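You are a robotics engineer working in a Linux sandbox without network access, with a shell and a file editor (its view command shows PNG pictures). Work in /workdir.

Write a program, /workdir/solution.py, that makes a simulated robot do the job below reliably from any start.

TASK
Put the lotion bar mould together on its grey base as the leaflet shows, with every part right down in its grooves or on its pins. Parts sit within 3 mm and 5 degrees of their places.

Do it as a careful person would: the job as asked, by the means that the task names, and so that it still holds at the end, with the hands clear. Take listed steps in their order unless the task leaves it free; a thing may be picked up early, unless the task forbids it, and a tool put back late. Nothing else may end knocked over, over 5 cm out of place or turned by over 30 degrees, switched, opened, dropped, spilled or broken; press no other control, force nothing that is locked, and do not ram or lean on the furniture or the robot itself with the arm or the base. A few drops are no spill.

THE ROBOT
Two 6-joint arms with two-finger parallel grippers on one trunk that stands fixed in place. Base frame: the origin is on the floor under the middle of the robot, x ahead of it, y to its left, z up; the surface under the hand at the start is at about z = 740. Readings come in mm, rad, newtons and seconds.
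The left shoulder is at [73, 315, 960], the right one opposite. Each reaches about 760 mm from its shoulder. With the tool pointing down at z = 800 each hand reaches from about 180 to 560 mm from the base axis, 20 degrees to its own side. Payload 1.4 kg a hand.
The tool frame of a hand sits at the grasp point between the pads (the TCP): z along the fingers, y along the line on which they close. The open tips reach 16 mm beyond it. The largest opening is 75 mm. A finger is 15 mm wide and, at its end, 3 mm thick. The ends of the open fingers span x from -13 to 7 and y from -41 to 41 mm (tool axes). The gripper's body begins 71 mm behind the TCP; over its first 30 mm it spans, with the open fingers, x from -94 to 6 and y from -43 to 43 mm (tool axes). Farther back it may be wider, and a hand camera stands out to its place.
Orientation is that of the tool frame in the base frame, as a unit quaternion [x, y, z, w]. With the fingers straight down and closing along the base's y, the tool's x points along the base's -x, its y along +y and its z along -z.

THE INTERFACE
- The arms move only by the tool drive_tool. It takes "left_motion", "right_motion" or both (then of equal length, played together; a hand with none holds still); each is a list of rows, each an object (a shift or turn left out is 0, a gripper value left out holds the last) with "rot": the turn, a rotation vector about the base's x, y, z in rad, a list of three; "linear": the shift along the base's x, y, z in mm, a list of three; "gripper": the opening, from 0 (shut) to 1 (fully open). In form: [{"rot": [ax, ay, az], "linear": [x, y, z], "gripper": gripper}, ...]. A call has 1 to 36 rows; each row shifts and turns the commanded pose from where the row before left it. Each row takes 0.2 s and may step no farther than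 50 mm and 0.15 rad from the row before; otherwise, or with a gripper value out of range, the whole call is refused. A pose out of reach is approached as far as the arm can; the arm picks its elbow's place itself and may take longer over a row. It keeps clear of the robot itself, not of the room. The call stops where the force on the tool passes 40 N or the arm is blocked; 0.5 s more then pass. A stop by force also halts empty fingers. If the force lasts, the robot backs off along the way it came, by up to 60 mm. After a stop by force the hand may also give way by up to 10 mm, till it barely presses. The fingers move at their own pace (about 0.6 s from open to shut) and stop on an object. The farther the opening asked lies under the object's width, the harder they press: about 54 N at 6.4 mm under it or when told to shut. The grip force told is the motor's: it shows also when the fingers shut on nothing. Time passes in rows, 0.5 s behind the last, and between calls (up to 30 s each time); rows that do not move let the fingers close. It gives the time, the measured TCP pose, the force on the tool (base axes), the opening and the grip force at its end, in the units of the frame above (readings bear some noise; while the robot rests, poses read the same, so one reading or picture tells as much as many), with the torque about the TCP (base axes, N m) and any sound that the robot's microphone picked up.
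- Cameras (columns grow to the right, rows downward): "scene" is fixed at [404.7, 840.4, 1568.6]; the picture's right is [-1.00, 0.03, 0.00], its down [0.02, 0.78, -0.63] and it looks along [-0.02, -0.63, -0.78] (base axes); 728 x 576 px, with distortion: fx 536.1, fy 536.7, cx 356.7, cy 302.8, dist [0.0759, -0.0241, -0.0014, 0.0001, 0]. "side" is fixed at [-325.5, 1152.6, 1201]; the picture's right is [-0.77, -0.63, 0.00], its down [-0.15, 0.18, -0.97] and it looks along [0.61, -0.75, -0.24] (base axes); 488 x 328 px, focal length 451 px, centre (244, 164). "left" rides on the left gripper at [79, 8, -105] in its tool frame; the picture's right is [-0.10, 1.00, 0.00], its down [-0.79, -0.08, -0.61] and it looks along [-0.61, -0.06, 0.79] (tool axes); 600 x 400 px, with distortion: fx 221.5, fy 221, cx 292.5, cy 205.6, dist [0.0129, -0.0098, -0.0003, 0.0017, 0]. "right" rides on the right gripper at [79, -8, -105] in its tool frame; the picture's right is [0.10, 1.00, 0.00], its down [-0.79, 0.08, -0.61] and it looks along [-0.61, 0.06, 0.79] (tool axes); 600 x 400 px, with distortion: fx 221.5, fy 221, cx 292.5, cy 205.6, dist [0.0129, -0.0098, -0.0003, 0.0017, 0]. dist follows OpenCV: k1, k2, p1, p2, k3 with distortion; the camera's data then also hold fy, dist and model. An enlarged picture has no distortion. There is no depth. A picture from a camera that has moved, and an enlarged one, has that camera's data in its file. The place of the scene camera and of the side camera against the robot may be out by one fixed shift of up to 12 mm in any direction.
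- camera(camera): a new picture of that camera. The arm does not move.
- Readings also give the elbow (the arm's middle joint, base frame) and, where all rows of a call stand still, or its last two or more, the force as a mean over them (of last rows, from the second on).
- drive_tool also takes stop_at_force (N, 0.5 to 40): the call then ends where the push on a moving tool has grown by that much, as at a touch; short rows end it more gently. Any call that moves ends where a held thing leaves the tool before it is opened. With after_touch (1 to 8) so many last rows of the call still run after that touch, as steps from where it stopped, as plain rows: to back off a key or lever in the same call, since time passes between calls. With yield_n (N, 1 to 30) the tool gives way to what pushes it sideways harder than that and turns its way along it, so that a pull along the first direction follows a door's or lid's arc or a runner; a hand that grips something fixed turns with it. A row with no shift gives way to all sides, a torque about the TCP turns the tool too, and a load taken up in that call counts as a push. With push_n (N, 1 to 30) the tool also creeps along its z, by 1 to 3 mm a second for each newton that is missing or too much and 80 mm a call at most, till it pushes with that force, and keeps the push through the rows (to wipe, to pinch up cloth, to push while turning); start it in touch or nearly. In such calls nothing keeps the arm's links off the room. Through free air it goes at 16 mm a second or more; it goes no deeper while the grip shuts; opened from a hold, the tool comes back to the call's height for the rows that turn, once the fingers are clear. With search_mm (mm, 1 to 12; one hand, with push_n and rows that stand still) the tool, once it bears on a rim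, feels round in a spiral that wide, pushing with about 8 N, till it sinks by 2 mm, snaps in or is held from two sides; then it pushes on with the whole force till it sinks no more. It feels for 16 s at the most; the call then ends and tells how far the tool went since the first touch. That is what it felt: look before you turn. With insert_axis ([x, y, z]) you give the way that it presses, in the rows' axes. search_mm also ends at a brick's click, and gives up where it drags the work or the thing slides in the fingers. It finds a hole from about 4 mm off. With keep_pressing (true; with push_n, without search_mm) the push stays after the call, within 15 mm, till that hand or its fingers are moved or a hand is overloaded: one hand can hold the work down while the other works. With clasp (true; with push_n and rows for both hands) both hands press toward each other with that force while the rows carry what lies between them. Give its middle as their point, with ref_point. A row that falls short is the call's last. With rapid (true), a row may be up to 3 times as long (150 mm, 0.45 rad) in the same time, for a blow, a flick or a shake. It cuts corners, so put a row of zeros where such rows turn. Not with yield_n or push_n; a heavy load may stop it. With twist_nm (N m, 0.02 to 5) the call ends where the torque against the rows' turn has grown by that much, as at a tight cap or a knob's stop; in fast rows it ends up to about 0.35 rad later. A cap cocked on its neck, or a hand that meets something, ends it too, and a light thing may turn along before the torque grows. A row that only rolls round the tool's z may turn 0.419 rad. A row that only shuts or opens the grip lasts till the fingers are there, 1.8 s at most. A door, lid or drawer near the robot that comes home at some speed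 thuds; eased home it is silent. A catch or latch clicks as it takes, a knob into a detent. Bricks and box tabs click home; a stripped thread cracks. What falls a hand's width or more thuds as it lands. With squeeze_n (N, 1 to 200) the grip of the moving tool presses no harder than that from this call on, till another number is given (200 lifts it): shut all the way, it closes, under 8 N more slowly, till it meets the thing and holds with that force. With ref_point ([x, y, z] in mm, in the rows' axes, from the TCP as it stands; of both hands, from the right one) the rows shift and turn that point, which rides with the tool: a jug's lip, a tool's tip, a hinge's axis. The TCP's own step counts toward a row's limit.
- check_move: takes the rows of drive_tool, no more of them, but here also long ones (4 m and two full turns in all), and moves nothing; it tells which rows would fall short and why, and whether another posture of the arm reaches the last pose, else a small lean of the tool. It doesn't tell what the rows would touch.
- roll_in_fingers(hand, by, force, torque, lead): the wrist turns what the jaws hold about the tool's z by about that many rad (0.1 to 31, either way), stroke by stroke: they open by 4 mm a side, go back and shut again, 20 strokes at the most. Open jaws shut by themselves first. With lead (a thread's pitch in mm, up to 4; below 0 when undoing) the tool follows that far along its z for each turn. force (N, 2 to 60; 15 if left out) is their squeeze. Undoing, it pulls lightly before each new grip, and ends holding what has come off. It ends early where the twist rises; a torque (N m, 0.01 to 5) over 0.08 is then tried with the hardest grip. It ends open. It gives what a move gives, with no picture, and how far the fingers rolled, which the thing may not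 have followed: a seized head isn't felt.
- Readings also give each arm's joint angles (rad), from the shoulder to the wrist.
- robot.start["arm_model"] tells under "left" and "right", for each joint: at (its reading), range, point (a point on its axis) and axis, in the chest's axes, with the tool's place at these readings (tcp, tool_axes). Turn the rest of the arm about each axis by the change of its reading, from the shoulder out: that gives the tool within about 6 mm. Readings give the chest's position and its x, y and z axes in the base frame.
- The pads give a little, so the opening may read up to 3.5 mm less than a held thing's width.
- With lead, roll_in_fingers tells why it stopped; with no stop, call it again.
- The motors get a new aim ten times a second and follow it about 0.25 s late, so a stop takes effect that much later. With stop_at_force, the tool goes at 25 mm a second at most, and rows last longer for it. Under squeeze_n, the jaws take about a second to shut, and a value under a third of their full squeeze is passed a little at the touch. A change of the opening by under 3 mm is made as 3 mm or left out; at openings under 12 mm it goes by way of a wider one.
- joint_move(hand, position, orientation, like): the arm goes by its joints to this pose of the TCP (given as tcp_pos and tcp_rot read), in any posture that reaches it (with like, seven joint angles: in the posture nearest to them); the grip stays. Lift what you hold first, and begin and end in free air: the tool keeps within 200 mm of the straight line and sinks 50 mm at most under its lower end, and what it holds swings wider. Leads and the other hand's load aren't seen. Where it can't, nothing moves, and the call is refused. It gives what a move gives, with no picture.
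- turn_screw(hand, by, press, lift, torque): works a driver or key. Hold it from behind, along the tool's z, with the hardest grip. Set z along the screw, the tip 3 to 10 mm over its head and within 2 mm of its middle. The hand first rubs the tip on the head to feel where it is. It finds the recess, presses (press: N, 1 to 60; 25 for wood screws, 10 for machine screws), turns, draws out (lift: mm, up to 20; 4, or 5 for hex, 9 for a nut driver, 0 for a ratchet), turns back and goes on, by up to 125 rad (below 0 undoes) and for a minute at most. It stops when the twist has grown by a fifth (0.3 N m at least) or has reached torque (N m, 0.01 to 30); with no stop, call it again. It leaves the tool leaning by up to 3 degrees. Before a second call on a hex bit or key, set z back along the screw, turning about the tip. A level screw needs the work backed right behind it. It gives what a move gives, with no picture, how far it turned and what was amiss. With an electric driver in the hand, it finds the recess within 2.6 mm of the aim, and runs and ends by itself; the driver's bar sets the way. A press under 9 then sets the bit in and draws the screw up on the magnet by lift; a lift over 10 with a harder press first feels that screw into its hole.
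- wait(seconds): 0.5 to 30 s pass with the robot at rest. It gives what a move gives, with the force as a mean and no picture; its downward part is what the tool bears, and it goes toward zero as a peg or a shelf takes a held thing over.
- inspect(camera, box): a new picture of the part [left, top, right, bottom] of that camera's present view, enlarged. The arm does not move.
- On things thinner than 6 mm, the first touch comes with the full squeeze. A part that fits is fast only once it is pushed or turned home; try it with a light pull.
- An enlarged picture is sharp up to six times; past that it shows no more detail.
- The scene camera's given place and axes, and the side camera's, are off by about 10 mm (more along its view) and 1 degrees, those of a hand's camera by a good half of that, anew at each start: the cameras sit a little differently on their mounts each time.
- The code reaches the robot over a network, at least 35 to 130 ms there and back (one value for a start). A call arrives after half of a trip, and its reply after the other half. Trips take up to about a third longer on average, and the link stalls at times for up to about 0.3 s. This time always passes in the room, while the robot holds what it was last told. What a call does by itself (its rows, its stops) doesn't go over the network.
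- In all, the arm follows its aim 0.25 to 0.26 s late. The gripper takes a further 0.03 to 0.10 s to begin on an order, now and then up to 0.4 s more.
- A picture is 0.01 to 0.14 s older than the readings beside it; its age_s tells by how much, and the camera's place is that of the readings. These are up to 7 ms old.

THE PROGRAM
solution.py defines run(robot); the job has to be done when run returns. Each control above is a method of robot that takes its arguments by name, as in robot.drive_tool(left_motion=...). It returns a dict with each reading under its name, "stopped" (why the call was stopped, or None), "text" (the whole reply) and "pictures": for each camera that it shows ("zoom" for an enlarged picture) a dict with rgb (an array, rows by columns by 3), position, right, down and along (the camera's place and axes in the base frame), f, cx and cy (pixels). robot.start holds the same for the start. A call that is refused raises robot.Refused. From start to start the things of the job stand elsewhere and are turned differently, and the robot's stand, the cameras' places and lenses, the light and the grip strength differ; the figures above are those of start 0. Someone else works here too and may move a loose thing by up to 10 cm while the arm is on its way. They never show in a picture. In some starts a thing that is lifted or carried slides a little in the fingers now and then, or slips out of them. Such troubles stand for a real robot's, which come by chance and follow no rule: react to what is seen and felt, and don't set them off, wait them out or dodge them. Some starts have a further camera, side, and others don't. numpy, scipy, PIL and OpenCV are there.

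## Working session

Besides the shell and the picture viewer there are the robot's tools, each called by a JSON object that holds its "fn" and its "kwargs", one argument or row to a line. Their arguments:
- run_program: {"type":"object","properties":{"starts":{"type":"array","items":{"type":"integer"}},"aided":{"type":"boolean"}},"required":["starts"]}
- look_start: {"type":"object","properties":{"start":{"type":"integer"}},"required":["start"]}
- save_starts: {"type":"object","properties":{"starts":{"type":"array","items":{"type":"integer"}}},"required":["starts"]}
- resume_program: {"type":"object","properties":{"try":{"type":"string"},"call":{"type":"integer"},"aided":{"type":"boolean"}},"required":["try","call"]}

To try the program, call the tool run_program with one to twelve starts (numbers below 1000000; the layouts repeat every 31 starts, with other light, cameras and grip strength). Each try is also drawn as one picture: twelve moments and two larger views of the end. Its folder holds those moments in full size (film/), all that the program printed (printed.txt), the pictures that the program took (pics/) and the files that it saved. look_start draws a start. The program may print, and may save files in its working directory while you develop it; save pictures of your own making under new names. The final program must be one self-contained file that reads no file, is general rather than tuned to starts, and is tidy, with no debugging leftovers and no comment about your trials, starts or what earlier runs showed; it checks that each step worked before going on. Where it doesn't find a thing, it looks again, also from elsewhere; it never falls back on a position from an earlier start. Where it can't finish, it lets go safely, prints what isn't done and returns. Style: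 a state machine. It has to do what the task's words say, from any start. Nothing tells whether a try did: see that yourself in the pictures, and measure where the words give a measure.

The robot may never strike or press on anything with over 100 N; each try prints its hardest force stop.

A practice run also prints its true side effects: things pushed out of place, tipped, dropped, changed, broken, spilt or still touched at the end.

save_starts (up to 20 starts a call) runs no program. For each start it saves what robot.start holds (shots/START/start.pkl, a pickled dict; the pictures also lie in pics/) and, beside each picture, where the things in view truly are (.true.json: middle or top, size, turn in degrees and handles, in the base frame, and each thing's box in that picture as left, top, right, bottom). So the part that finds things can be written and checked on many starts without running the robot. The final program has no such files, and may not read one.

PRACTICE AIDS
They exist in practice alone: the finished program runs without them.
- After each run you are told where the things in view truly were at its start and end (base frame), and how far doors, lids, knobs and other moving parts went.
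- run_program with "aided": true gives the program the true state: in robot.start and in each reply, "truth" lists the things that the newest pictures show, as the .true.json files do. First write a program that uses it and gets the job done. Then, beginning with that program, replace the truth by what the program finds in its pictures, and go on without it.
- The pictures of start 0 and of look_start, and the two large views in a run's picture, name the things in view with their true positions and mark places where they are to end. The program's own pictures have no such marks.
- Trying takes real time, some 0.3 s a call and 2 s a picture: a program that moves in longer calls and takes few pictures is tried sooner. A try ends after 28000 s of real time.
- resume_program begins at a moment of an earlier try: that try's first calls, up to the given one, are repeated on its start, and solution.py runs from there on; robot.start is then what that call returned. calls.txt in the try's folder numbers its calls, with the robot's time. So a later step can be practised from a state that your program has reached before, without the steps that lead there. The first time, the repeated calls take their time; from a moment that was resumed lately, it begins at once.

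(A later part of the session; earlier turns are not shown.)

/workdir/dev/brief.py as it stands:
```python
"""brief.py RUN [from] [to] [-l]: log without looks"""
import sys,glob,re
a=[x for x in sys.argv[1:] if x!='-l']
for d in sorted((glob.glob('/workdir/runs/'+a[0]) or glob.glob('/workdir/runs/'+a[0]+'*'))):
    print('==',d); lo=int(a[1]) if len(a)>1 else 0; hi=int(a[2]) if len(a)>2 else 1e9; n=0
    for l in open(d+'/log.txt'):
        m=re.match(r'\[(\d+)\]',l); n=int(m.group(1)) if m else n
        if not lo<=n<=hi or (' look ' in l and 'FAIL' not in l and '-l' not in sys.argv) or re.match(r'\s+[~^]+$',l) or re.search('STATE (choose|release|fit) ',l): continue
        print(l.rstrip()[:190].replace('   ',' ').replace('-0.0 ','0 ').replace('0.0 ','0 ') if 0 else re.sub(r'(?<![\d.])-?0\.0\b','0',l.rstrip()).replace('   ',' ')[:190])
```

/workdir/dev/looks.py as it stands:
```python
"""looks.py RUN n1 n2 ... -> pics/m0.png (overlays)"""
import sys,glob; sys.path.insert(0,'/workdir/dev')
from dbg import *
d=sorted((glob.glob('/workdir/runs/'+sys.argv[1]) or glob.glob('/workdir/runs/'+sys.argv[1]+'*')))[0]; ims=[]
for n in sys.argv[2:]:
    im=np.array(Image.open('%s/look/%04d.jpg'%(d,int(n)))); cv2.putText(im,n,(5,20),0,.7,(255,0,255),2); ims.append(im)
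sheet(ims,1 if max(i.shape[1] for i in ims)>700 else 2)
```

```bash
cd /workdir/dev; for s in 10 11 1; do grep -m2 "STATE survey" ../runs/025_start$s/log.txt | tail -1; done; n=$(grep -m2 "STATE survey" ../runs/025_start10/log.txt | tail -1 | sed 's/\[\([0-9]*\)\].*/\1/'); python3 brief.py 025_start10 $((n-30)) $((n+16)) -l | cut -c1-190 | head -34
```

```text
[584] STATE survey t=549 real=940 
[682] STATE survey t=628 real=1079 
[652] STATE survey t=632 real=1044 
== /workdir/runs/025_start10
[554] look r  bd0.75/704 ct0.77/31 ct0.84/29 ct0.71/33 wl0.56/138 wl0.98/263 wl0.57/264 wl0.98/79 tr0.60/161 pr0.78/227 tr0.58/275 pr0.90/150 lr0.51/74 lr0.83/58 tip [ -5.6 -28.4  96.8] w3.2
[554] move to (1.1 -0.2 53.6 | 0 -5.0 -0.2) got (-0.1 -1.3 51.4 | 0 -4.8 -0.3) hand (-4.9 -0.1 41.8 | 0.3 -12.0 -0.2) m0.90/150 Fz -0.9
[557] look r  bd0.77/695 ct0.71/32 ct0.77/29 ct0.65/33 wl0.58/139 wl0.98/264 wl0.56/268 wl0.96/74 tr0.57/163 pr0.79/226 tr0.61/277 pr0.92/149 lr0.49/74 lr0.83/59 tip [ -4.4 -28.7  97.4] w3.2
[557] move to (1.1 -0.2 53.6 | 0 -5.0 -0.2) got (1.2 -1.7 52.0 | -0.2 -5.0 -0.2) hand (-4.9 -0.1 41.8 | 0.3 -12.1 -0.1) m0.92/149 Fz 0.4
[560] look r  bd0.77/686 ct0.73/33 ct0.71/29 ct0.66/32 wl0.56/143 wl0.98/265 wl0.59/269 wl0.97/66 tr0.62/166 pr0.84/229 tr0.55/274 pr0.92/151 lr0.52/75 lr0.85/58 tip [ -4.  -27.9  97.4] w3.2
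[560] move to (1.2 -0.2 53.6 | 0 -5.0 -0.2) got (1.5 -0.9 52.0 | -0.1 -4.8 -0.2) hand (-4.9 -0.1 41.8 | 0.3 -12.1 -0.1) m0.92/151 Fz -0.6
[563] look r  bd0.77/664 ct0.68/37 ct0.69/27 ct0.53/18 wl0.58/125 wl0.98/277 wl0.58/265 wl0.90/77 tr0.61/165 pr0.82/232 tr0.63/290 pr0.89/156 lr0.51/77 lr0.91/55 tip [ -3.3 -26.8  90.7] w3.2
[563] move to (1.2 -0.2 43.6 | 0 -5.0 -0.2) got (2.4 0.3 45.4 | 0.2 -5.2 -0.2) hand (-4.9 -0.1 41.8 | 0.3 -12.1 -0.1) m0.89/156 Fz -0.9
[566] look r  bd0.75/665 ct0.72/38 ct0.69/27 ct0.51/18 wl0.61/118 wl0.98/285 wl0.54/259 wl0.08/83 tr0.62/169 pr0.81/231 tr0.68/294 pr0.83/162 lr0.49/75 lr0.82/54 tip [ -4.2 -25.9  89.1] w3.2
[566] move to (-1.4 -0.2 40.5 | 0 -3.6 -0.2) got (1.1 1.3 43.7 | 0.2 -4.6 -0.1) hand (-4.9 -0.1 41.8 | 0.3 -12.1 -0.1) m0.83/162 Fz -0.1
[569] look r  bd0.75/652 ct0.72/42 ct0.69/27 ct0.34/17 wl0.65/100 wl0.98/288 wl0.49/257 wl0.09/94 tr0.52/162 pr0.80/240 tr0.61/293 pr0.88/158 lr0.53/75 lr0.78/51 tip [ -3.7 -26.7  80.7] w3.2
[569] move to (-1.2 -0.2 34.2 | 0 -1.2 -0.2) got (0.4 0.3 35.1 | -0.2 -1.6 -0.3) hand (-4.9 -0.1 41.7 | 0.3 -12.1 -0.1) m0.88/158 Fz -1.1
[572] look r  bd0.73/509 ct0.73/10 ct0.48/16 wl0.38/16 wl0.95/330 wl0.55/225 wl0.07/163 tr0.39/145 pr0.73/229 tr0.22/345 pr0.97/140 lr0.72/56 lr0.84/26 tip [ -2.5 -26.5  49.4] w3.2
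[572] move to (0 0 -3.0 | 0 0 0) got (1.1 0.7 3.7 | 0.2 -0.7 0) hand (-4.9 -0.1 41.7 | 0.2 -12.0 -0.1) m0.97/140 Fz 3.0
[575] look r  bd0.74/508 ct0.07/15 wl0.32/16 wl0.98/337 wl0.51/223 wl0.06/163 tr0.39/148 pr0.69/225 tr0.23/360 pr0.97/141 lr0.71/56 lr0.83/24 tip [ -2.5 -26.1  48.3] w3.2
[575] move to (0 0 -1.3 | 0 0 0) got (1.0 0.9 2.6 | 0 -0.5 0) hand (-4.9 -0.1 41.8 | 0.2 -12.0 -0.1) m0.97/141 Fz -0.1
[578] look r  bd0.76/508 ct0.90/15 ct0.11/17 wl0.30/18 wl0.97/340 wl0.48/222 wl0.02/166 tr0.41/151 pr0.59/233 tr0.22/350 pr0.98/137 lr0.67/57 lr0.85/26 tip [ -2.5 -26.1  48.6] w3.2
[581] look r  bd0.74/508 ct0.91/15 ct0.33/16 wl0.40/11 wl0.97/345 wl0.48/222 wl0.06/164 tr0.43/139 pr0.60/219 tr0.31/348 pr0.89/251 lr0.71/56 lr0.83/24 tip [ -2.7 -26. 48.3] w13.3
[584] look r  bd0.75/566 ct0.59/49 ct0.52/15 ct0.49/11 wl0.44/70 wl0.97/324 wl0.63/252 wl0.09/130 tr0.50/176 pr0.88/229 tr0.39/337 pr0.99/227 lr0.57/69 lr0.84/43 tip [ -1.9 -25.4  75.3] w13.
[584] STATE survey t=549 real=940
[587] look s  be0.85/216 bd0.86/494 ct0.53/45 ct0.48/56 wl0.34/75 wl0.77/45 wl0.98/197 wl0.45/33 tr0.85/54 pr0.54/124 tr0.87/56 lr0.98/52 lr1.00/50
[589] look s  be0.85/165 bd0.83/393 ct0.55/42 ct0.68/17 wl0.34/95 wl0.77/51 wl0.99/151 wl0.93/19 tr0.81/75 pr0.49/79 tr0.80/14 lr0.98/52 lr1.00/50
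[591] look s  be0.80/96 bd0.88/646 ct0.49/19 ct0.33/29 ct0.66/16 wl0.19/102 wl0.95/189 wl1.00/55 wl0.88/24 tr0.76/61 pr0.61/21 tr0.92/39 lr0.80/216 lr0.81/209
[593] look s  be0.85/244 bd0.90/467 ct0.43/19 ct0.33/31 ct0.52/51 ct0.53/56 wl0.27/141 wl0.91/172 wl0.98/222 wl0.98/84 tr0.82/112 pr0.52/146 tr0.85/102 lr0.98/52 lr1.00/50
[593] STATE search t=556 real=949
[596] look l  be0.71/152 bd0.94/180 ct0.31/80 ct0.24/103 wl0.28/200 wl0.97/141 wl0.98/344 wl0.89/231 tr0.82/166 pr0.72/208 tr0.91/118 tip [ -6.7  26.9 138.3] w75.0
[596] guess pink divider near [-99. -28.] score 13.7 match 0.93 par 6 (-98.8 -27.9 23.6 | 0 -1.1 -0.8) mid [-99. -28.  45.]
[599] look l  be0.33/234 bd0.80/555 ct0.76/26 ct0.43/87 ct0.42/101 wl0.67/130 wl0.98/173 wl0.98/195 wl0.98/336 tr0.58/140 pr0.93/101 tr0.60/172 lr0.74/106 lr0.78/82 tip [-49.7 -24.8 140.1] w
[599] guess pink divider near [-99. -28.] score 16.9 match 0.98 par 41 (-98.8 -28.4 22.8 | 0.2 -1.0 -0.9) mid [-99. -29.  44.]
[599] STATE pick t=575 real=978 left pink divider at (-98.8 -28.4 22.8 | 0.2 -1.0 -0.9) seat (0 -27.0 20.0 | 0 0 0) cost 0 approach (-4.6 0 43.0 | 0 -12.0 0) open 18 depth 15
```

```bash
cd /workdir/dev; python3 looks.py 025_start10 560 566 584
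```

```text
(no output)
```

View /workdir/pics/m0.png

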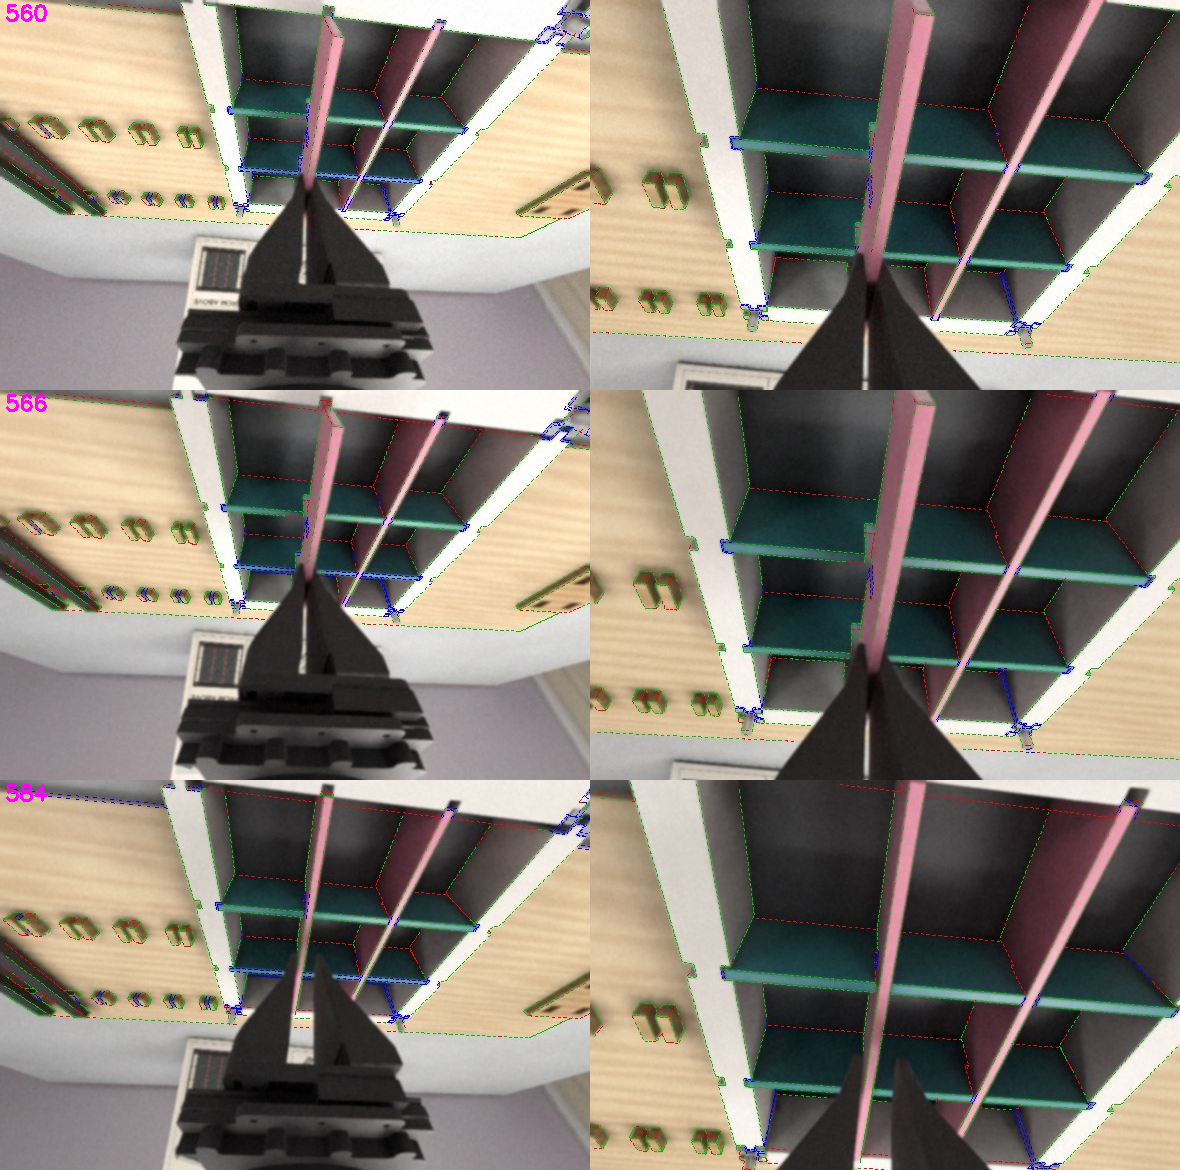

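```bash
cd /workdir/dev; python3 brief.py 025_start10 600 765 | grep -v "move to" | cut -c1-150 | head -24; python3 looks.py 025_start10 858 861
```

```text
== /workdir/runs/025_start10
[612] STATE route t=596 real=1001
[645] STATE survey t=625 real=1090
[654] STATE pick t=632 real=1100 right lock bar at (-0.3 -341.1 8.0 | -0.5 0 -0.1) seat (87.0 0 62.0 | 0 0 90.0) cost 8 approach (-38.2 0 10.9 | 0 -29
[667] STATE route t=648 real=1115
[694] STATE survey t=672 real=1171
[703] STATE search t=680 real=1182
[706] guess lock bar near [-12.  -3.] score 12.0 match 0.95 par 5 (-12.7 -3.4 62.1 | 1.2 1.1 89.1) mid [-13.  -3.  67.]
[709] guess lock bar near [-12.  -3.] score 14.2 match 0.96 par 47 (-12.6 -3.4 62.0 | 0.8 0.8 89.1) mid [-13.  -3.  67.]
[709] STATE pick t=699 real=1231 right lock bar at (-0.2 -391.1 8.0 | -0.7 0 0) seat (-87.0 0 62.0 | 0 0 90.0) cost 0 approach (-15.6 0 12.0 | 0 -12.0
[726] STATE route t=729 real=1258
[753] STATE survey t=751 real=1310
[762] STATE search t=758 real=1319
[765] guess corner post near [-189.  -88.] score 0.4 match 0.43 par 83 (-186.9 89.8 65.6 | 179.4 -2.5 -0.1) mid [-187. 89. 32.]
```

View /workdir/pics/m0.png

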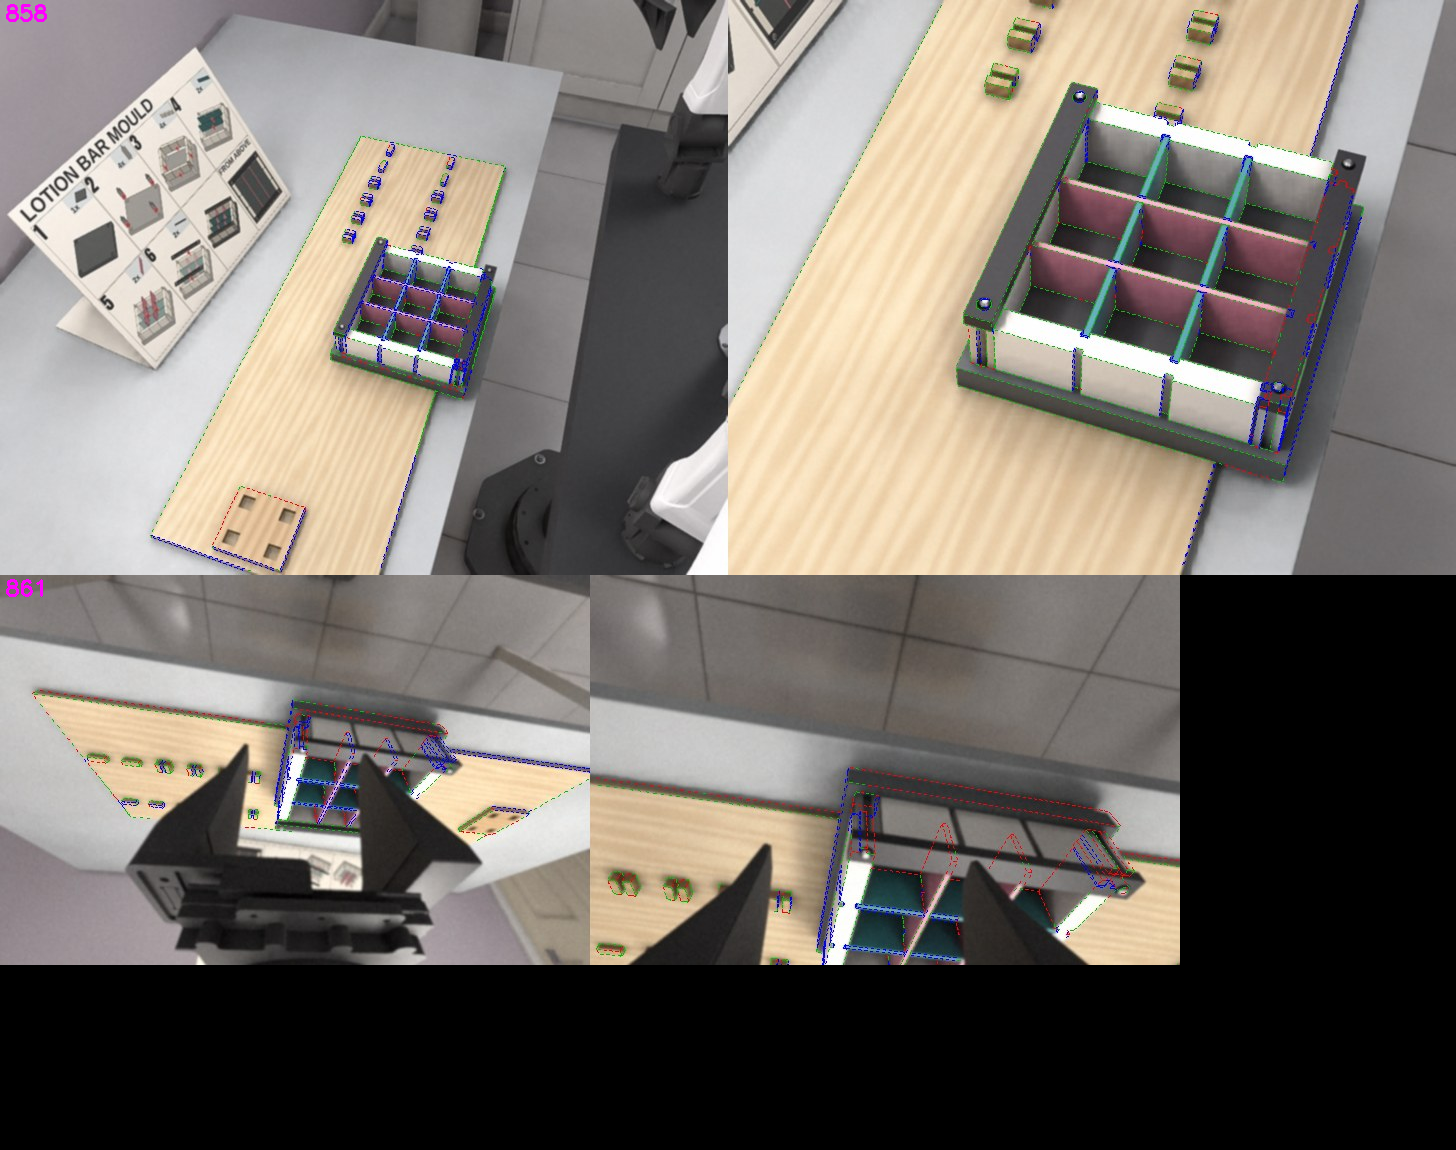

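```bash
cd /workdir/dev; cat > crop.py <<'EOF'
"""crop.py RUN n:x0,y0,x1,y1[:k] ... raw zoom picture of call n, cropped and enlarged"""
import sys,glob; sys.path.insert(0,'/workdir/dev')
from dbg import *
from replay import pic
EOF
sed -n 1,25p replay.py; ls ../runs/025_start10/pics | sort -n | sed -n '385,400p' | tr '\n' ' '
```

```text
"""offline replay of the estimator over recorded pick..release sequences"""
from dbg import *
import prog, harness, glob, sys, re, json, os
from prog import *
@functools.cache
def index(run):
    calls=[int(l.split()[0]) for l in open(run+'/calls.txt') if 'inspect' in l]
    return dict(zip(calls,sorted((f[:-5] for f in glob.glob(run+'/pics/*_zoom.json')),key=lambda f:int(f.split('/')[-1].split('_')[0]))))
def pic(run,n):
    f=index(run)[n]; p=json.load(open(f+'.json')); p['rgb']=np.array(Image.open(f+'.png').convert('RGB')); return p
def episodes(run,kinds):
    L=open(run+'/log.txt').read().split('\n'); out=[]; cur=None
    for l in L:
        m=re.match(r'\[(\d+)\] +(\w+) ?(\w*)',l)
        if not m: continue
        n=int(m.group(1))
        if m.group(2)=='STATE':
            st=m.group(3)
            if st=='pick': cur=dict(run=run,n=n,looks=[],name=l.split(' at ')[0].split(None,6)[-1],fit=None,line=l)
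            elif cur and st=='fit': cur['fit']=n
            elif cur and st in('release','recover'):
                cur['end']=st
                if cur['fit'] and any(k in cur['name'] for k in kinds): out.append(cur)
                cur=None
            elif st in('set_down','hand_over'): cur=None
317_zoom.json 317_zoom.png 319_zoom.json 319_zoom.png 320_zoom.json 320_zoom.png 322_zoom.json 322_zoom.png 323_zoom.json 323_zoom.png 325_zoom.json 325_zoom.png 326_zoom.json 326_zoom.png 328_zoom.json 328_zoom.png 
```

```bash
cd /workdir; ls; wc -l src/*.py; cat src/f_scene.py
```

```text
dev
pics
runs
shots
solution.py
src
start0
summ.py
   251 src/a_geometry.py
    67 src/b_kin.py
   183 src/c_vision.py
   245 src/d_filter.py
   198 src/e_arm.py
   383 src/f_scene.py
   282 src/g_plan.py
   347 src/h_skills.py
   298 src/i_machine.py
  2254 total


# ------------------------------------------------------------------ searching a picture for a shape

class EdgeField:
    """The directions of those edges in a view that known things do not explain, blurred more and less."""

    def __init__(self, view, known=None, scale=1.1):
        self.view = view
        across, down = (cv2.Sobel(view.image, cv2.CV_32F, *order) / 8 for order in ((1, 0), (0, 1)))
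        cosine, sine = (across ** 2 - down ** 2).sum(2), 2 * (across * down).sum(2)
        power = np.hypot(cosine, sine)
        edges = cv2.Canny(view.image.astype(np.uint8), 10, 20, L2gradient=True) * (view.covered == 0)
        for pixel, normal in zip(known.pixels, known.normals) if known else ():
            along = 4 * normal[::-1] * (1, -1)
            cv2.line(edges, (pixel - along).round().astype(int), (pixel + along).round().astype(int), 0, 3)
        grain = cv2.medianBlur((60 * np.sqrt(power).clip(0, 4)).astype(np.uint8), 13) / 60
        clearness = np.clip(np.sqrt(power) / (1.5 + 2.5 * grain) - 0.6, 0, 1)
        doubled = np.dstack([cosine, sine]) * ((edges > 0) * clearness / (power + 1e-3))[..., None]
        self.levels = []
        for blur in (max(2.0, 2.3 * scale), max(1.0, 0.8 * scale)):
            level = cv2.GaussianBlur(doubled, (0, 0), blur) * 2.4 * blur
            self.levels.append((level / np.maximum(1, np.linalg.norm(level, axis=2))[..., None]).astype(np.float32))

    def agreement(self, points, tangents, level):
        """From -1 to 1, how well the field runs along tangents at points; both are arrays (pose, axis, point)."""
        (x, y, z), (tx, ty, tz) = points.transpose(1, 0, 2), tangents.transpose(1, 0, 2)
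        x, y = x / np.maximum(z, 1), y / np.maximum(z, 1)
        columns, rows = (v * np.float32(self.view.focal) + np.float32(c) for v, c in zip((x, y), self.view.centre))
        found = cv2.remap(self.levels[level], columns, rows, cv2.INTER_NEAREST)
        u, v = tx - x * tz, ty - y * tz
        return (found[..., 0] * (v * v - u * u) - found[..., 1] * 2 * u * v) / (u * u + v * v + 0.05)


class Template:
    """Tells how well some edge fields show a shape at many poses, given in the views' frame of reference."""

    MARKS = 110

    def __init__(self, shape, fields):
        self.shape, self.fields = shape, fields
        spans = shape.edges[:, 1] - shape.edges[:, 0]
        weights = np.linalg.norm(spans, axis=1) ** 0.75
        marks = (np.arange(self.MARKS) + 0.5) * weights.sum() / self.MARKS
        edge = np.searchsorted(np.cumsum(weights), marks)
        self.tangents = spans[edge] / np.linalg.norm(spans[edge], axis=1)[:, None]
        self.points = shape.edges[edge, 1] - spans[edge] * ((np.cumsum(weights)[edge] - marks) / weights[edge])[:, None]
        self.on_faces = np.c_[self.points < shape.low + 1, self.points > shape.high - 1].T.astype(np.float32)

    def merit(self, turns, origins, level=0):
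        """turns holds one rotation matrix for each origin, or a single one for all."""
        total = np.zeros(len(origins))
        for field in self.fields:
            seen, spots = field.view.to_camera[:3, :3] @ turns, apply(field.view.to_camera, origins)
            near = (abs(field.view.project(spots) - field.view.size / 2) < 0.6 * field.view.size).all(1)
            if near.any():
                seen, spots = seen[near if len(seen) > 1 else [0]].astype(np.float32), spots[near, :, None].astype(np.float32)
                eyes = -(seen * spots).sum(1)
                facing = np.c_[eyes < self.shape.low, eyes > self.shape.high].astype(np.float32) @ self.on_faces > 0
                points, tangents = (seen @ v.T.astype(np.float32) for v in (self.points, self.tangents))
                agreement = field.agreement(spots + points, tangents, level)
                total[near] += (agreement * facing).sum(1) / np.sqrt(facing.sum(1) + 1)
        return total

    def best_of(self, found, count, apart):
        """The best few distinct poses among pairs of merit and pose."""
        places = []
        for _, place in sorted(found, key=lambda entry: -entry[0]):
            if len(places) < count and all(gap_between(place, other, self.shape.corners) > apart for other in places):
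                places.append(place)
        return places

    def scan(self, attitudes, spots, rest_height, count):
        """The best poses among all attitudes at all spots (x, y)."""
        found = []
        for attitude in attitudes:
            origins = np.c_[spots, rest_height(attitude)] + attitude[:3, 3]
            merit = self.merit(attitude[None, :3, :3], origins)
            found += [(merit[k], shift(*origins[k] - attitude[:3, 3]) @ attitude) for k in np.argsort(-merit)[:8]]
        return self.best_of(found, count, 16)

    def refine(self, place, penalty, rng):
        """Improve a pose by random draws that close in on the best ones. Returns merit and pose."""
        middle, axis = apply(place, self.shape.middle), place[:3, :3] @ self.shape.axis
        covariance = np.diag(spread((3, 3, 5), 0.3 * 1000 / np.linalg.norm(self.shape.high - self.shape.low) + 1.5) ** 2)
        covariance[:3, :3] += 4 ** 2 * np.outer(axis, axis)
        covariance[3:, 3:] += (10 * DEG) ** 2 * np.outer(axis, axis)
        mean = np.zeros(6)
        for level in (0, 0, 0, 1, 1, 1, 1, 1):
            draws = np.r_[[mean], rng.multivariate_normal(mean, covariance, 300)]
            turns = Rotation.from_rotvec(draws[:, 3:]).as_matrix() @ place[:3, :3]
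            origins = middle + draws[:, :3] - turns @ self.shape.middle
            merit = self.merit(turns, origins, level) - penalty(turns, origins)
            order = np.argsort(-merit)
            mean, covariance = draws[order[:3]].mean(0), 0.7 * np.cov(draws[order[:24]].T) + 0.3 * covariance
        return merit[order[0]], pose(origins[order[0]], turn_of(turns[order[0]]))


def attitudes_of(shape):
    """Ways in which a part may have come to rest, each with its middle over the origin."""
    if shape is POST:
        turns = [turned(z=heading) @ turned(y=pitch) for pitch, step, end in ((0, 15, 90), (90, 10, 180), (40, 20, 360))
                 for heading in range(0, end, step)]
    else:
        rolls = range(0, 180, 30 if shape in (TEAL, PINK) else 45)
        turns = [turned(z=heading) @ turned(roll) for roll in rolls for heading in range(0, 180, 5)]
    return [turn @ shift(*-shape.middle) for turn in turns]


def lookalikes(shape):
    """Moves that keep a part's rough outline but not its details."""
    if shape is POST:
        return [shift(z=POST_TOP) @ turned(180)]
    return [shape.upside_down] if shape in (TEAL, PINK) else []


def on_details(shape, points):
    """Which edge points lie on those details: a post's pin, a divider's slots."""
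    if shape is POST:
        return points[:, 2] > POST_TOP + 1
    return (abs(abs(points[:, 0]) - GROOVE_AT) < 3) & (shape in (TEAL, PINK))


def grid(xs, ys):
    return np.stack(np.meshgrid(xs, ys), -1).reshape(-1, 2).astype(float)


# ------------------------------------------------------------------ the scene

def distances_to(shape, place, points):
    """The distances from some points to a solid; those over 15 mm are rough."""
    local = apply(inverse(place), points)
    distances = np.linalg.norm(np.maximum(np.maximum(shape.low - local, local - shape.high), 0), axis=1)
    near = distances < 15
    outside = np.maximum(np.maximum(shape.boxes[:, 0] - local[near, None], local[near, None] - shape.boxes[:, 1]), 0)
    distances[near] = np.minimum(15, np.linalg.norm(outside, axis=2).min(1))
    return distances


class Scene:
    """The board, the base and the fourteen parts, as the hand cameras have seen them."""

    LEAFLET = Shape("leaflet", [], [box((200 + 0.25 * z, 450), (-230, 200), (z - 20, z + 30)) for z in range(0, 300, 50)])

    def __init__(self, belief, arms):
        self.belief, self.arms = belief, arms
        self.board = Body(belief, BOARD, None, shift(500, 0, TABLE_HEIGHT + BOARD_HEIGHT),
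                          spread((300, 300, 4), (0.1, 0.1, 30)))
        self.base = Body(belief, BASE, self.board, np.eye(4), spread((1, 1, 0.05), (0.02, 0.02, 0.5)))
        self.parts = [Body(belief, shape, self.board, place, spread((0.7, 0.7, 0.2), (0.3, 0.1, 0.5)))
                      for shape, place in STOWED]
        self.camera, self.views, self.latest = None, [], None
        self.in_doubt = False

    def bodies(self):
        return [self.base, self.board] + [part for part in self.parts if not part.lost]

    def other(self, arm):
        return self.arms[arm is self.arms[0]]

    def on_board(self, place):
        return inverse(self.board.pose()) @ place

    def photograph(self, camera, focus=None):
        """Take a whole picture, and an enlarged one around the focus if there is one."""
        self.camera, self.views = camera, [camera.picture()]
        if focus is not None:
            self.views.append(camera.picture(camera.region_around(focus)))
        pieces = [(arm, apply(inverse(camera.pose()), piece)) for arm in self.arms for piece in arm.pieces(camera)]
        for view in self.views:
            view.cover([piece for arm, piece in pieces if arm is camera.parent or piece[:, 2].min() > 20])

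    def mould(self):
        return [self.base] + [part for part in self.parts if part.seat is not None and not part.lost]

    def fit(self):
        """Fit the scene to the latest pictures; tells whether they bear it out."""
        bodies = self.bodies()
        loose = [body for body in bodies if body.parent is not None and (body.deviations() > spread(1.5, 1.5)).any()]
        anchors = [body for body in bodies if body not in loose and body.parent not in loose + self.arms]
        self.latest = Fit(self.belief, self.camera, self.views, bodies)
        self.latest.run(anchors)
        shown, match = agreement(self.mould())
        return (shown < 120 or match > 0.22) and any(
            shown > 30 and match > least for (shown, match), least in ((agreement(anchors), 0.42), (agreement(bodies), 0.55)))

    def unsettle(self, amount):
        """Allow that a hand's camera looks another way than was believed, or that things have moved."""
        if self.camera.parent:
            self.belief.loosen(self.camera.parent.columns[6:], np.full(6, amount * DEG))
        else:
            self.board.loosen((5 * amount, 5 * amount, 0), (0, 0, 0.6 * amount))
        if amount > 0.5:
            self.base.loosen((4 * amount, 4 * amount, 0), (0, 0, 1.5 * amount))

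    def look(self, camera, focus=None):
        """Take pictures and update all that they show."""
        self.photograph(camera, focus)
        for body in [self.base] + self.parts:
            body.loosen((0.05, 0.05, 0.01), (0.01, 0.01, 0.03))
        held = camera.parent and camera.parent.held
        if held:
            held.loosen((0.06, 0.03, 0.06), (0.05, 0.1, 0.05))
        before = self.belief.save()
        for amount in (0, 0.5, 1.0, 2.0):
            self.unsettle(amount)
            if self.fit():
                break
            self.belief.restore(before)
        else:
            raise Trouble("the pictures do not match the kit")
        if held:
            self.follow(held)
        self.in_doubt |= any(part.shown > 80 and part.match < 0.2 for part in self.bodies()[2:])

    def follow(self, part):
        """Take it that a held part has slid or swung between the pads, if the pictures then fit better."""
        start, place = self.belief.save(), part.local
        best, to_beat = start, part.match + 0.08
        for slide, swing in ((0, 0), (5, 0), (10, 0), (4, 9), (4, -9), (4, 19), (4, -19), (4, 31), (4, -31)):
            part.local = PAD @ shift(z=slide) @ turned(y=swing) @ inverse(PAD) @ place
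            part.loosen((3, 0.2, 3.5), (0.4, 5, 0.4), inverse(part.local) @ PAD)
            if self.fit() and part.match > to_beat and gap_between(place, part.local, part.shape.corners) > 1.5:
                best, to_beat = self.belief.save(), part.match
            self.belief.restore(start)
            if to_beat > 0.64:
                break
        self.belief.restore(best)

    def jostle(self):
        """Allow for the play of the mould when something has touched it."""
        self.base.loosen((0.25, 0.25, 0.02), (0.02, 0.02, 0.1))
        for part in self.parts:
            if part.seat is not None:
                part.rattle(part.seat, (0.5, 0.5, 0.08), (0.7, 0.7, 1.2) if part.shape is POST else (0.7, 0.05, 0.2))

    def calibrate(self, arm):
        """Find how the camera sits on the hand from its picture of the open fingers."""
        fingers = Body(self.belief, finger_outline(arm.width), arm, np.eye(4), spread(0.05, 0.03))
        view, before = arm.camera.picture(np.tile(arm.camera.frame_size, 2) * (0.2, 0.3, 0.8, 0.9)), self.belief.save()
        Fit(self.belief, arm.camera, [view], [fingers]).run([fingers])
        if fingers.match < 0.75:
            self.belief.restore(before)
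        return fingers.match >= 0.75

    def placed(self, view, reference):
        """A copy of one of the latest views that has a body for its frame of reference."""
        view = copy.copy(view)
        view.to_camera = inverse(self.camera.pose()) @ reference.pose()
        return view

    def locate_base(self, reach, turn):
        """Search the latest whole picture for the base, within so many mm and degrees of its believed place."""
        base, before = self.base, self.belief.save()
        template = Template(BASE, [EdgeField(self.placed(self.views[0], base))])
        spots = grid(*[np.arange(-reach, reach + 1, 5)] * 2)
        places = template.scan([turned(z=a) for a in range(-turn, turn + 1, 4)], spots, lambda _: np.zeros(len(spots)), 4)
        for place in places:
            self.belief.observe(base.against(self.camera), np.r_[place[:3, 3], turn_of(place)], spread(8, 3))
            if self.fit() and agreement(self.mould())[1] > 0.5 and not self.board.refuted():
                return True
            self.belief.restore(before)
        return False

    def clearances(self, points, without=()):
        """The distances from some points to the nearest of the table, the leaflet and the things on the board."""
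        board = self.board.pose()
        gaps = [apply(inverse(board), points)[:, 2] + BOARD_HEIGHT, distances_to(self.LEAFLET, board, points)]
        return np.min(gaps + [distances_to(body.shape, body.pose(), points) for body in self.bodies()
                              if body not in without and body.parent not in self.arms], 0)

    def clearance(self, points, without=()):
        return self.clearances(points, without).min()

    def area(self, spot, half_x, half_y):
        """The corners of a patch of the board, up to the height of the parts."""
        return apply(self.board.pose() @ shift(*spot), list(itertools.product((-half_x, half_x), (-half_y, half_y), (0, 50))))


SURVEY_SPOTS = ((0, 220), (0, 420), (0, -280), (-60, 0))

# place: on the board; match: the share of its edges that is seen; parallax: between the views of it, in degrees
Guess = namedtuple("Guess", "score place match parallax")


class Finder:
    """Searches for lost parts in views that were taken from several sides while nothing moved."""

    def __init__(self, scene):
        self.scene, self.views = scene, []

    def keep_view(self):
        """Keep the latest picture, leaving out the leaflet and whatever lies before the table."""
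        view = self.scene.placed(self.scene.views[-1], self.scene.board)
        for corners in (box((215, 330), (-230, 200), (-BOARD_HEIGHT, 150)), box((-400, -195), 700, (-10, -BOARD_HEIGHT))):
            points = apply(view.to_camera, np.concatenate([np.linspace(*edge, 30) for edge in np.array(box_edges(corners))]))
            if (points[:, 2] > 40).any():
                view.covered = view.covered.copy()
                cv2.fillConvexPoly(view.covered, cv2.convexHull(view.project(points[points[:, 2] > 40]).astype(np.int32)), 1)
        self.views.append(view)
        del self.views[len(SURVEY_SPOTS):-3]

    def _height_map(self):
        """The height above the board of whatever is uppermost, as a function of points."""
        scene = self.scene
        corner, heights = np.array([-500, -750]), np.full((750, 500), -BOARD_HEIGHT, np.float32)
        solids = [apply(scene.on_board(body.pose()), list(itertools.product(*solid.T))) for body in scene.bodies()
                  if body.parent not in scene.arms for solid in body.shape.boxes]
        for solid in sorted(solids, key=lambda points: points[:, 2].max()):
            outline = cv2.convexHull(((solid[:, :2] - corner) / 2).round().astype(np.int32))
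            cv2.fillConvexPoly(heights, outline, solid[:, 2].max())

        def height_at(points):
            columns, rows = np.moveaxis(np.clip((points[..., :2] - corner) / 2 + 0.5, 0, (499, 749)).astype(int), -1, 0)
            return heights[rows, columns]
        return height_at

    def _template(self, shape, spot):
        scene, fields = self.scene, []
        shapes, places = zip(*((body.shape, scene.on_board(body.pose())) for body in scene.bodies()))
        for view in self.views:
            scale = view.focal / np.linalg.norm(apply(view.to_camera, (*spot, 0)))
            fields.append(EdgeField(view, Samples(view, shapes, places, len(shapes)), scale))
        return Template(shape, fields)

    def _candidates(self, template, spots, attitudes):
        shape, height_at, rng = template.shape, self._height_map(), np.random.default_rng(0)
        hull = np.concatenate([np.linspace(*edge, 14) for edge in np.array(box_edges((shape.low, shape.high)))
                               if (edge[1] - edge[0]) @ shape.axis])

        def rest_height(attitude):
            middles = apply(attitude, shape.middle + np.outer((-0.3, 0, 0.3), shape.high * shape.axis))
            return np.median([height_at(spots + middle[:2]) for middle in middles], 0) - apply(attitude, shape.corners)[:, 2].min()

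        def unsupported(turns, origins):
            points = origins[:, None] + hull @ turns.transpose(0, 2, 1)
            gaps = points[..., 2] - height_at(points)
            return 0.2 * np.maximum(gaps.min(1) - 1.5, 0) + 0.6 * np.clip(-gaps - 1, 0, 6).mean(1)

        seeds = template.scan(attitudes, spots, rest_height, 30)
        return template.best_of([template.refine(seed, unsupported, rng) for seed in seeds], 8, 4)

    def _has_wrong_colour(self, part):
        """The two kinds of divider differ in little but their colour."""
        colours = [np.zeros((1, 3))]
        for view in self.views:
            points = apply(view.to_camera @ part.local, part.shape.core)
            if view.shows(points).any():
                colours.append(view.colours(view.project(points[view.shows(points)])[None])[0])
        redness = np.median(np.concatenate(colours) @ (1, -1, 0))
        return (part.shape is TEAL and redness > 20) or (part.shape is PINK and redness < -10)

    def _trial(self, part, place):
        """Fit a part from a first guess, without keeping the result."""
        scene, shape = self.scene, part.shape
        before, others = scene.belief.save(), scene.bodies()
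        part.put(scene.board, place, 1.5, 1.5 + 2.5 * shape.axis)
        fit = Fit(scene.belief, scene.board, self.views, [part], others)
        fit.run([])
        details = fit.gather("weights") * on_details(shape, fit.gather("points"))
        score = (part.match - 0.4) * np.sqrt(part.shown) + details @ (fit.borne_out - 0.4) / np.sqrt(details.sum() + 1)
        rays = np.array([inverse(samples.view.to_camera)[:3, 3] - part.local[:3, 3]
                         for samples in fit.samples if samples.weights.sum() > 25]).reshape(-1, 3)
        rays /= np.linalg.norm(rays, axis=1)[:, None]
        guess = Guess(score, part.local, part.match, np.arccos((rays @ rays.T).min(initial=1.0).clip(-1, 1)) / DEG)
        if (scene.clearances(apply(part.pose(), shape.core)) <= 0).mean() > 0.2 or self._has_wrong_colour(part):
            guess = guess._replace(score=0.0, match=0.0)
        scene.belief.restore(before)
        return guess

    def best_guess(self, part, spot, reach, attitudes):
        """The likeliest place of a part: where it was, in a seat, or in some attitude within reach of a spot."""
        scene, spots = self.scene, grid(np.arange(-200, 215, 4.5), np.arange(-560, 600, 4.5))
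        spots = spots[np.linalg.norm(spots - spot, axis=1) < reach]
        places = [scene.on_board(part.pose())] + [scene.base.local @ seat for seat in dict(STEPS)[part.shape]]
        places += self._candidates(self._template(part.shape, spot), spots, attitudes)
        guesses = sorted((self._trial(part, place) for place in places), key=lambda guess: -guess.score)
        guesses += [self._trial(part, guess.place @ move) for guess in guesses[:3] for move in lookalikes(part.shape)]
        return max(guesses, key=lambda guess: guess.score)

    def adopt(self, part, guess):
        part.put(self.scene.board, guess.place, 1.4, 1.4 + 2 * part.shape.axis)
        part.lost, part.seat = False, None
```

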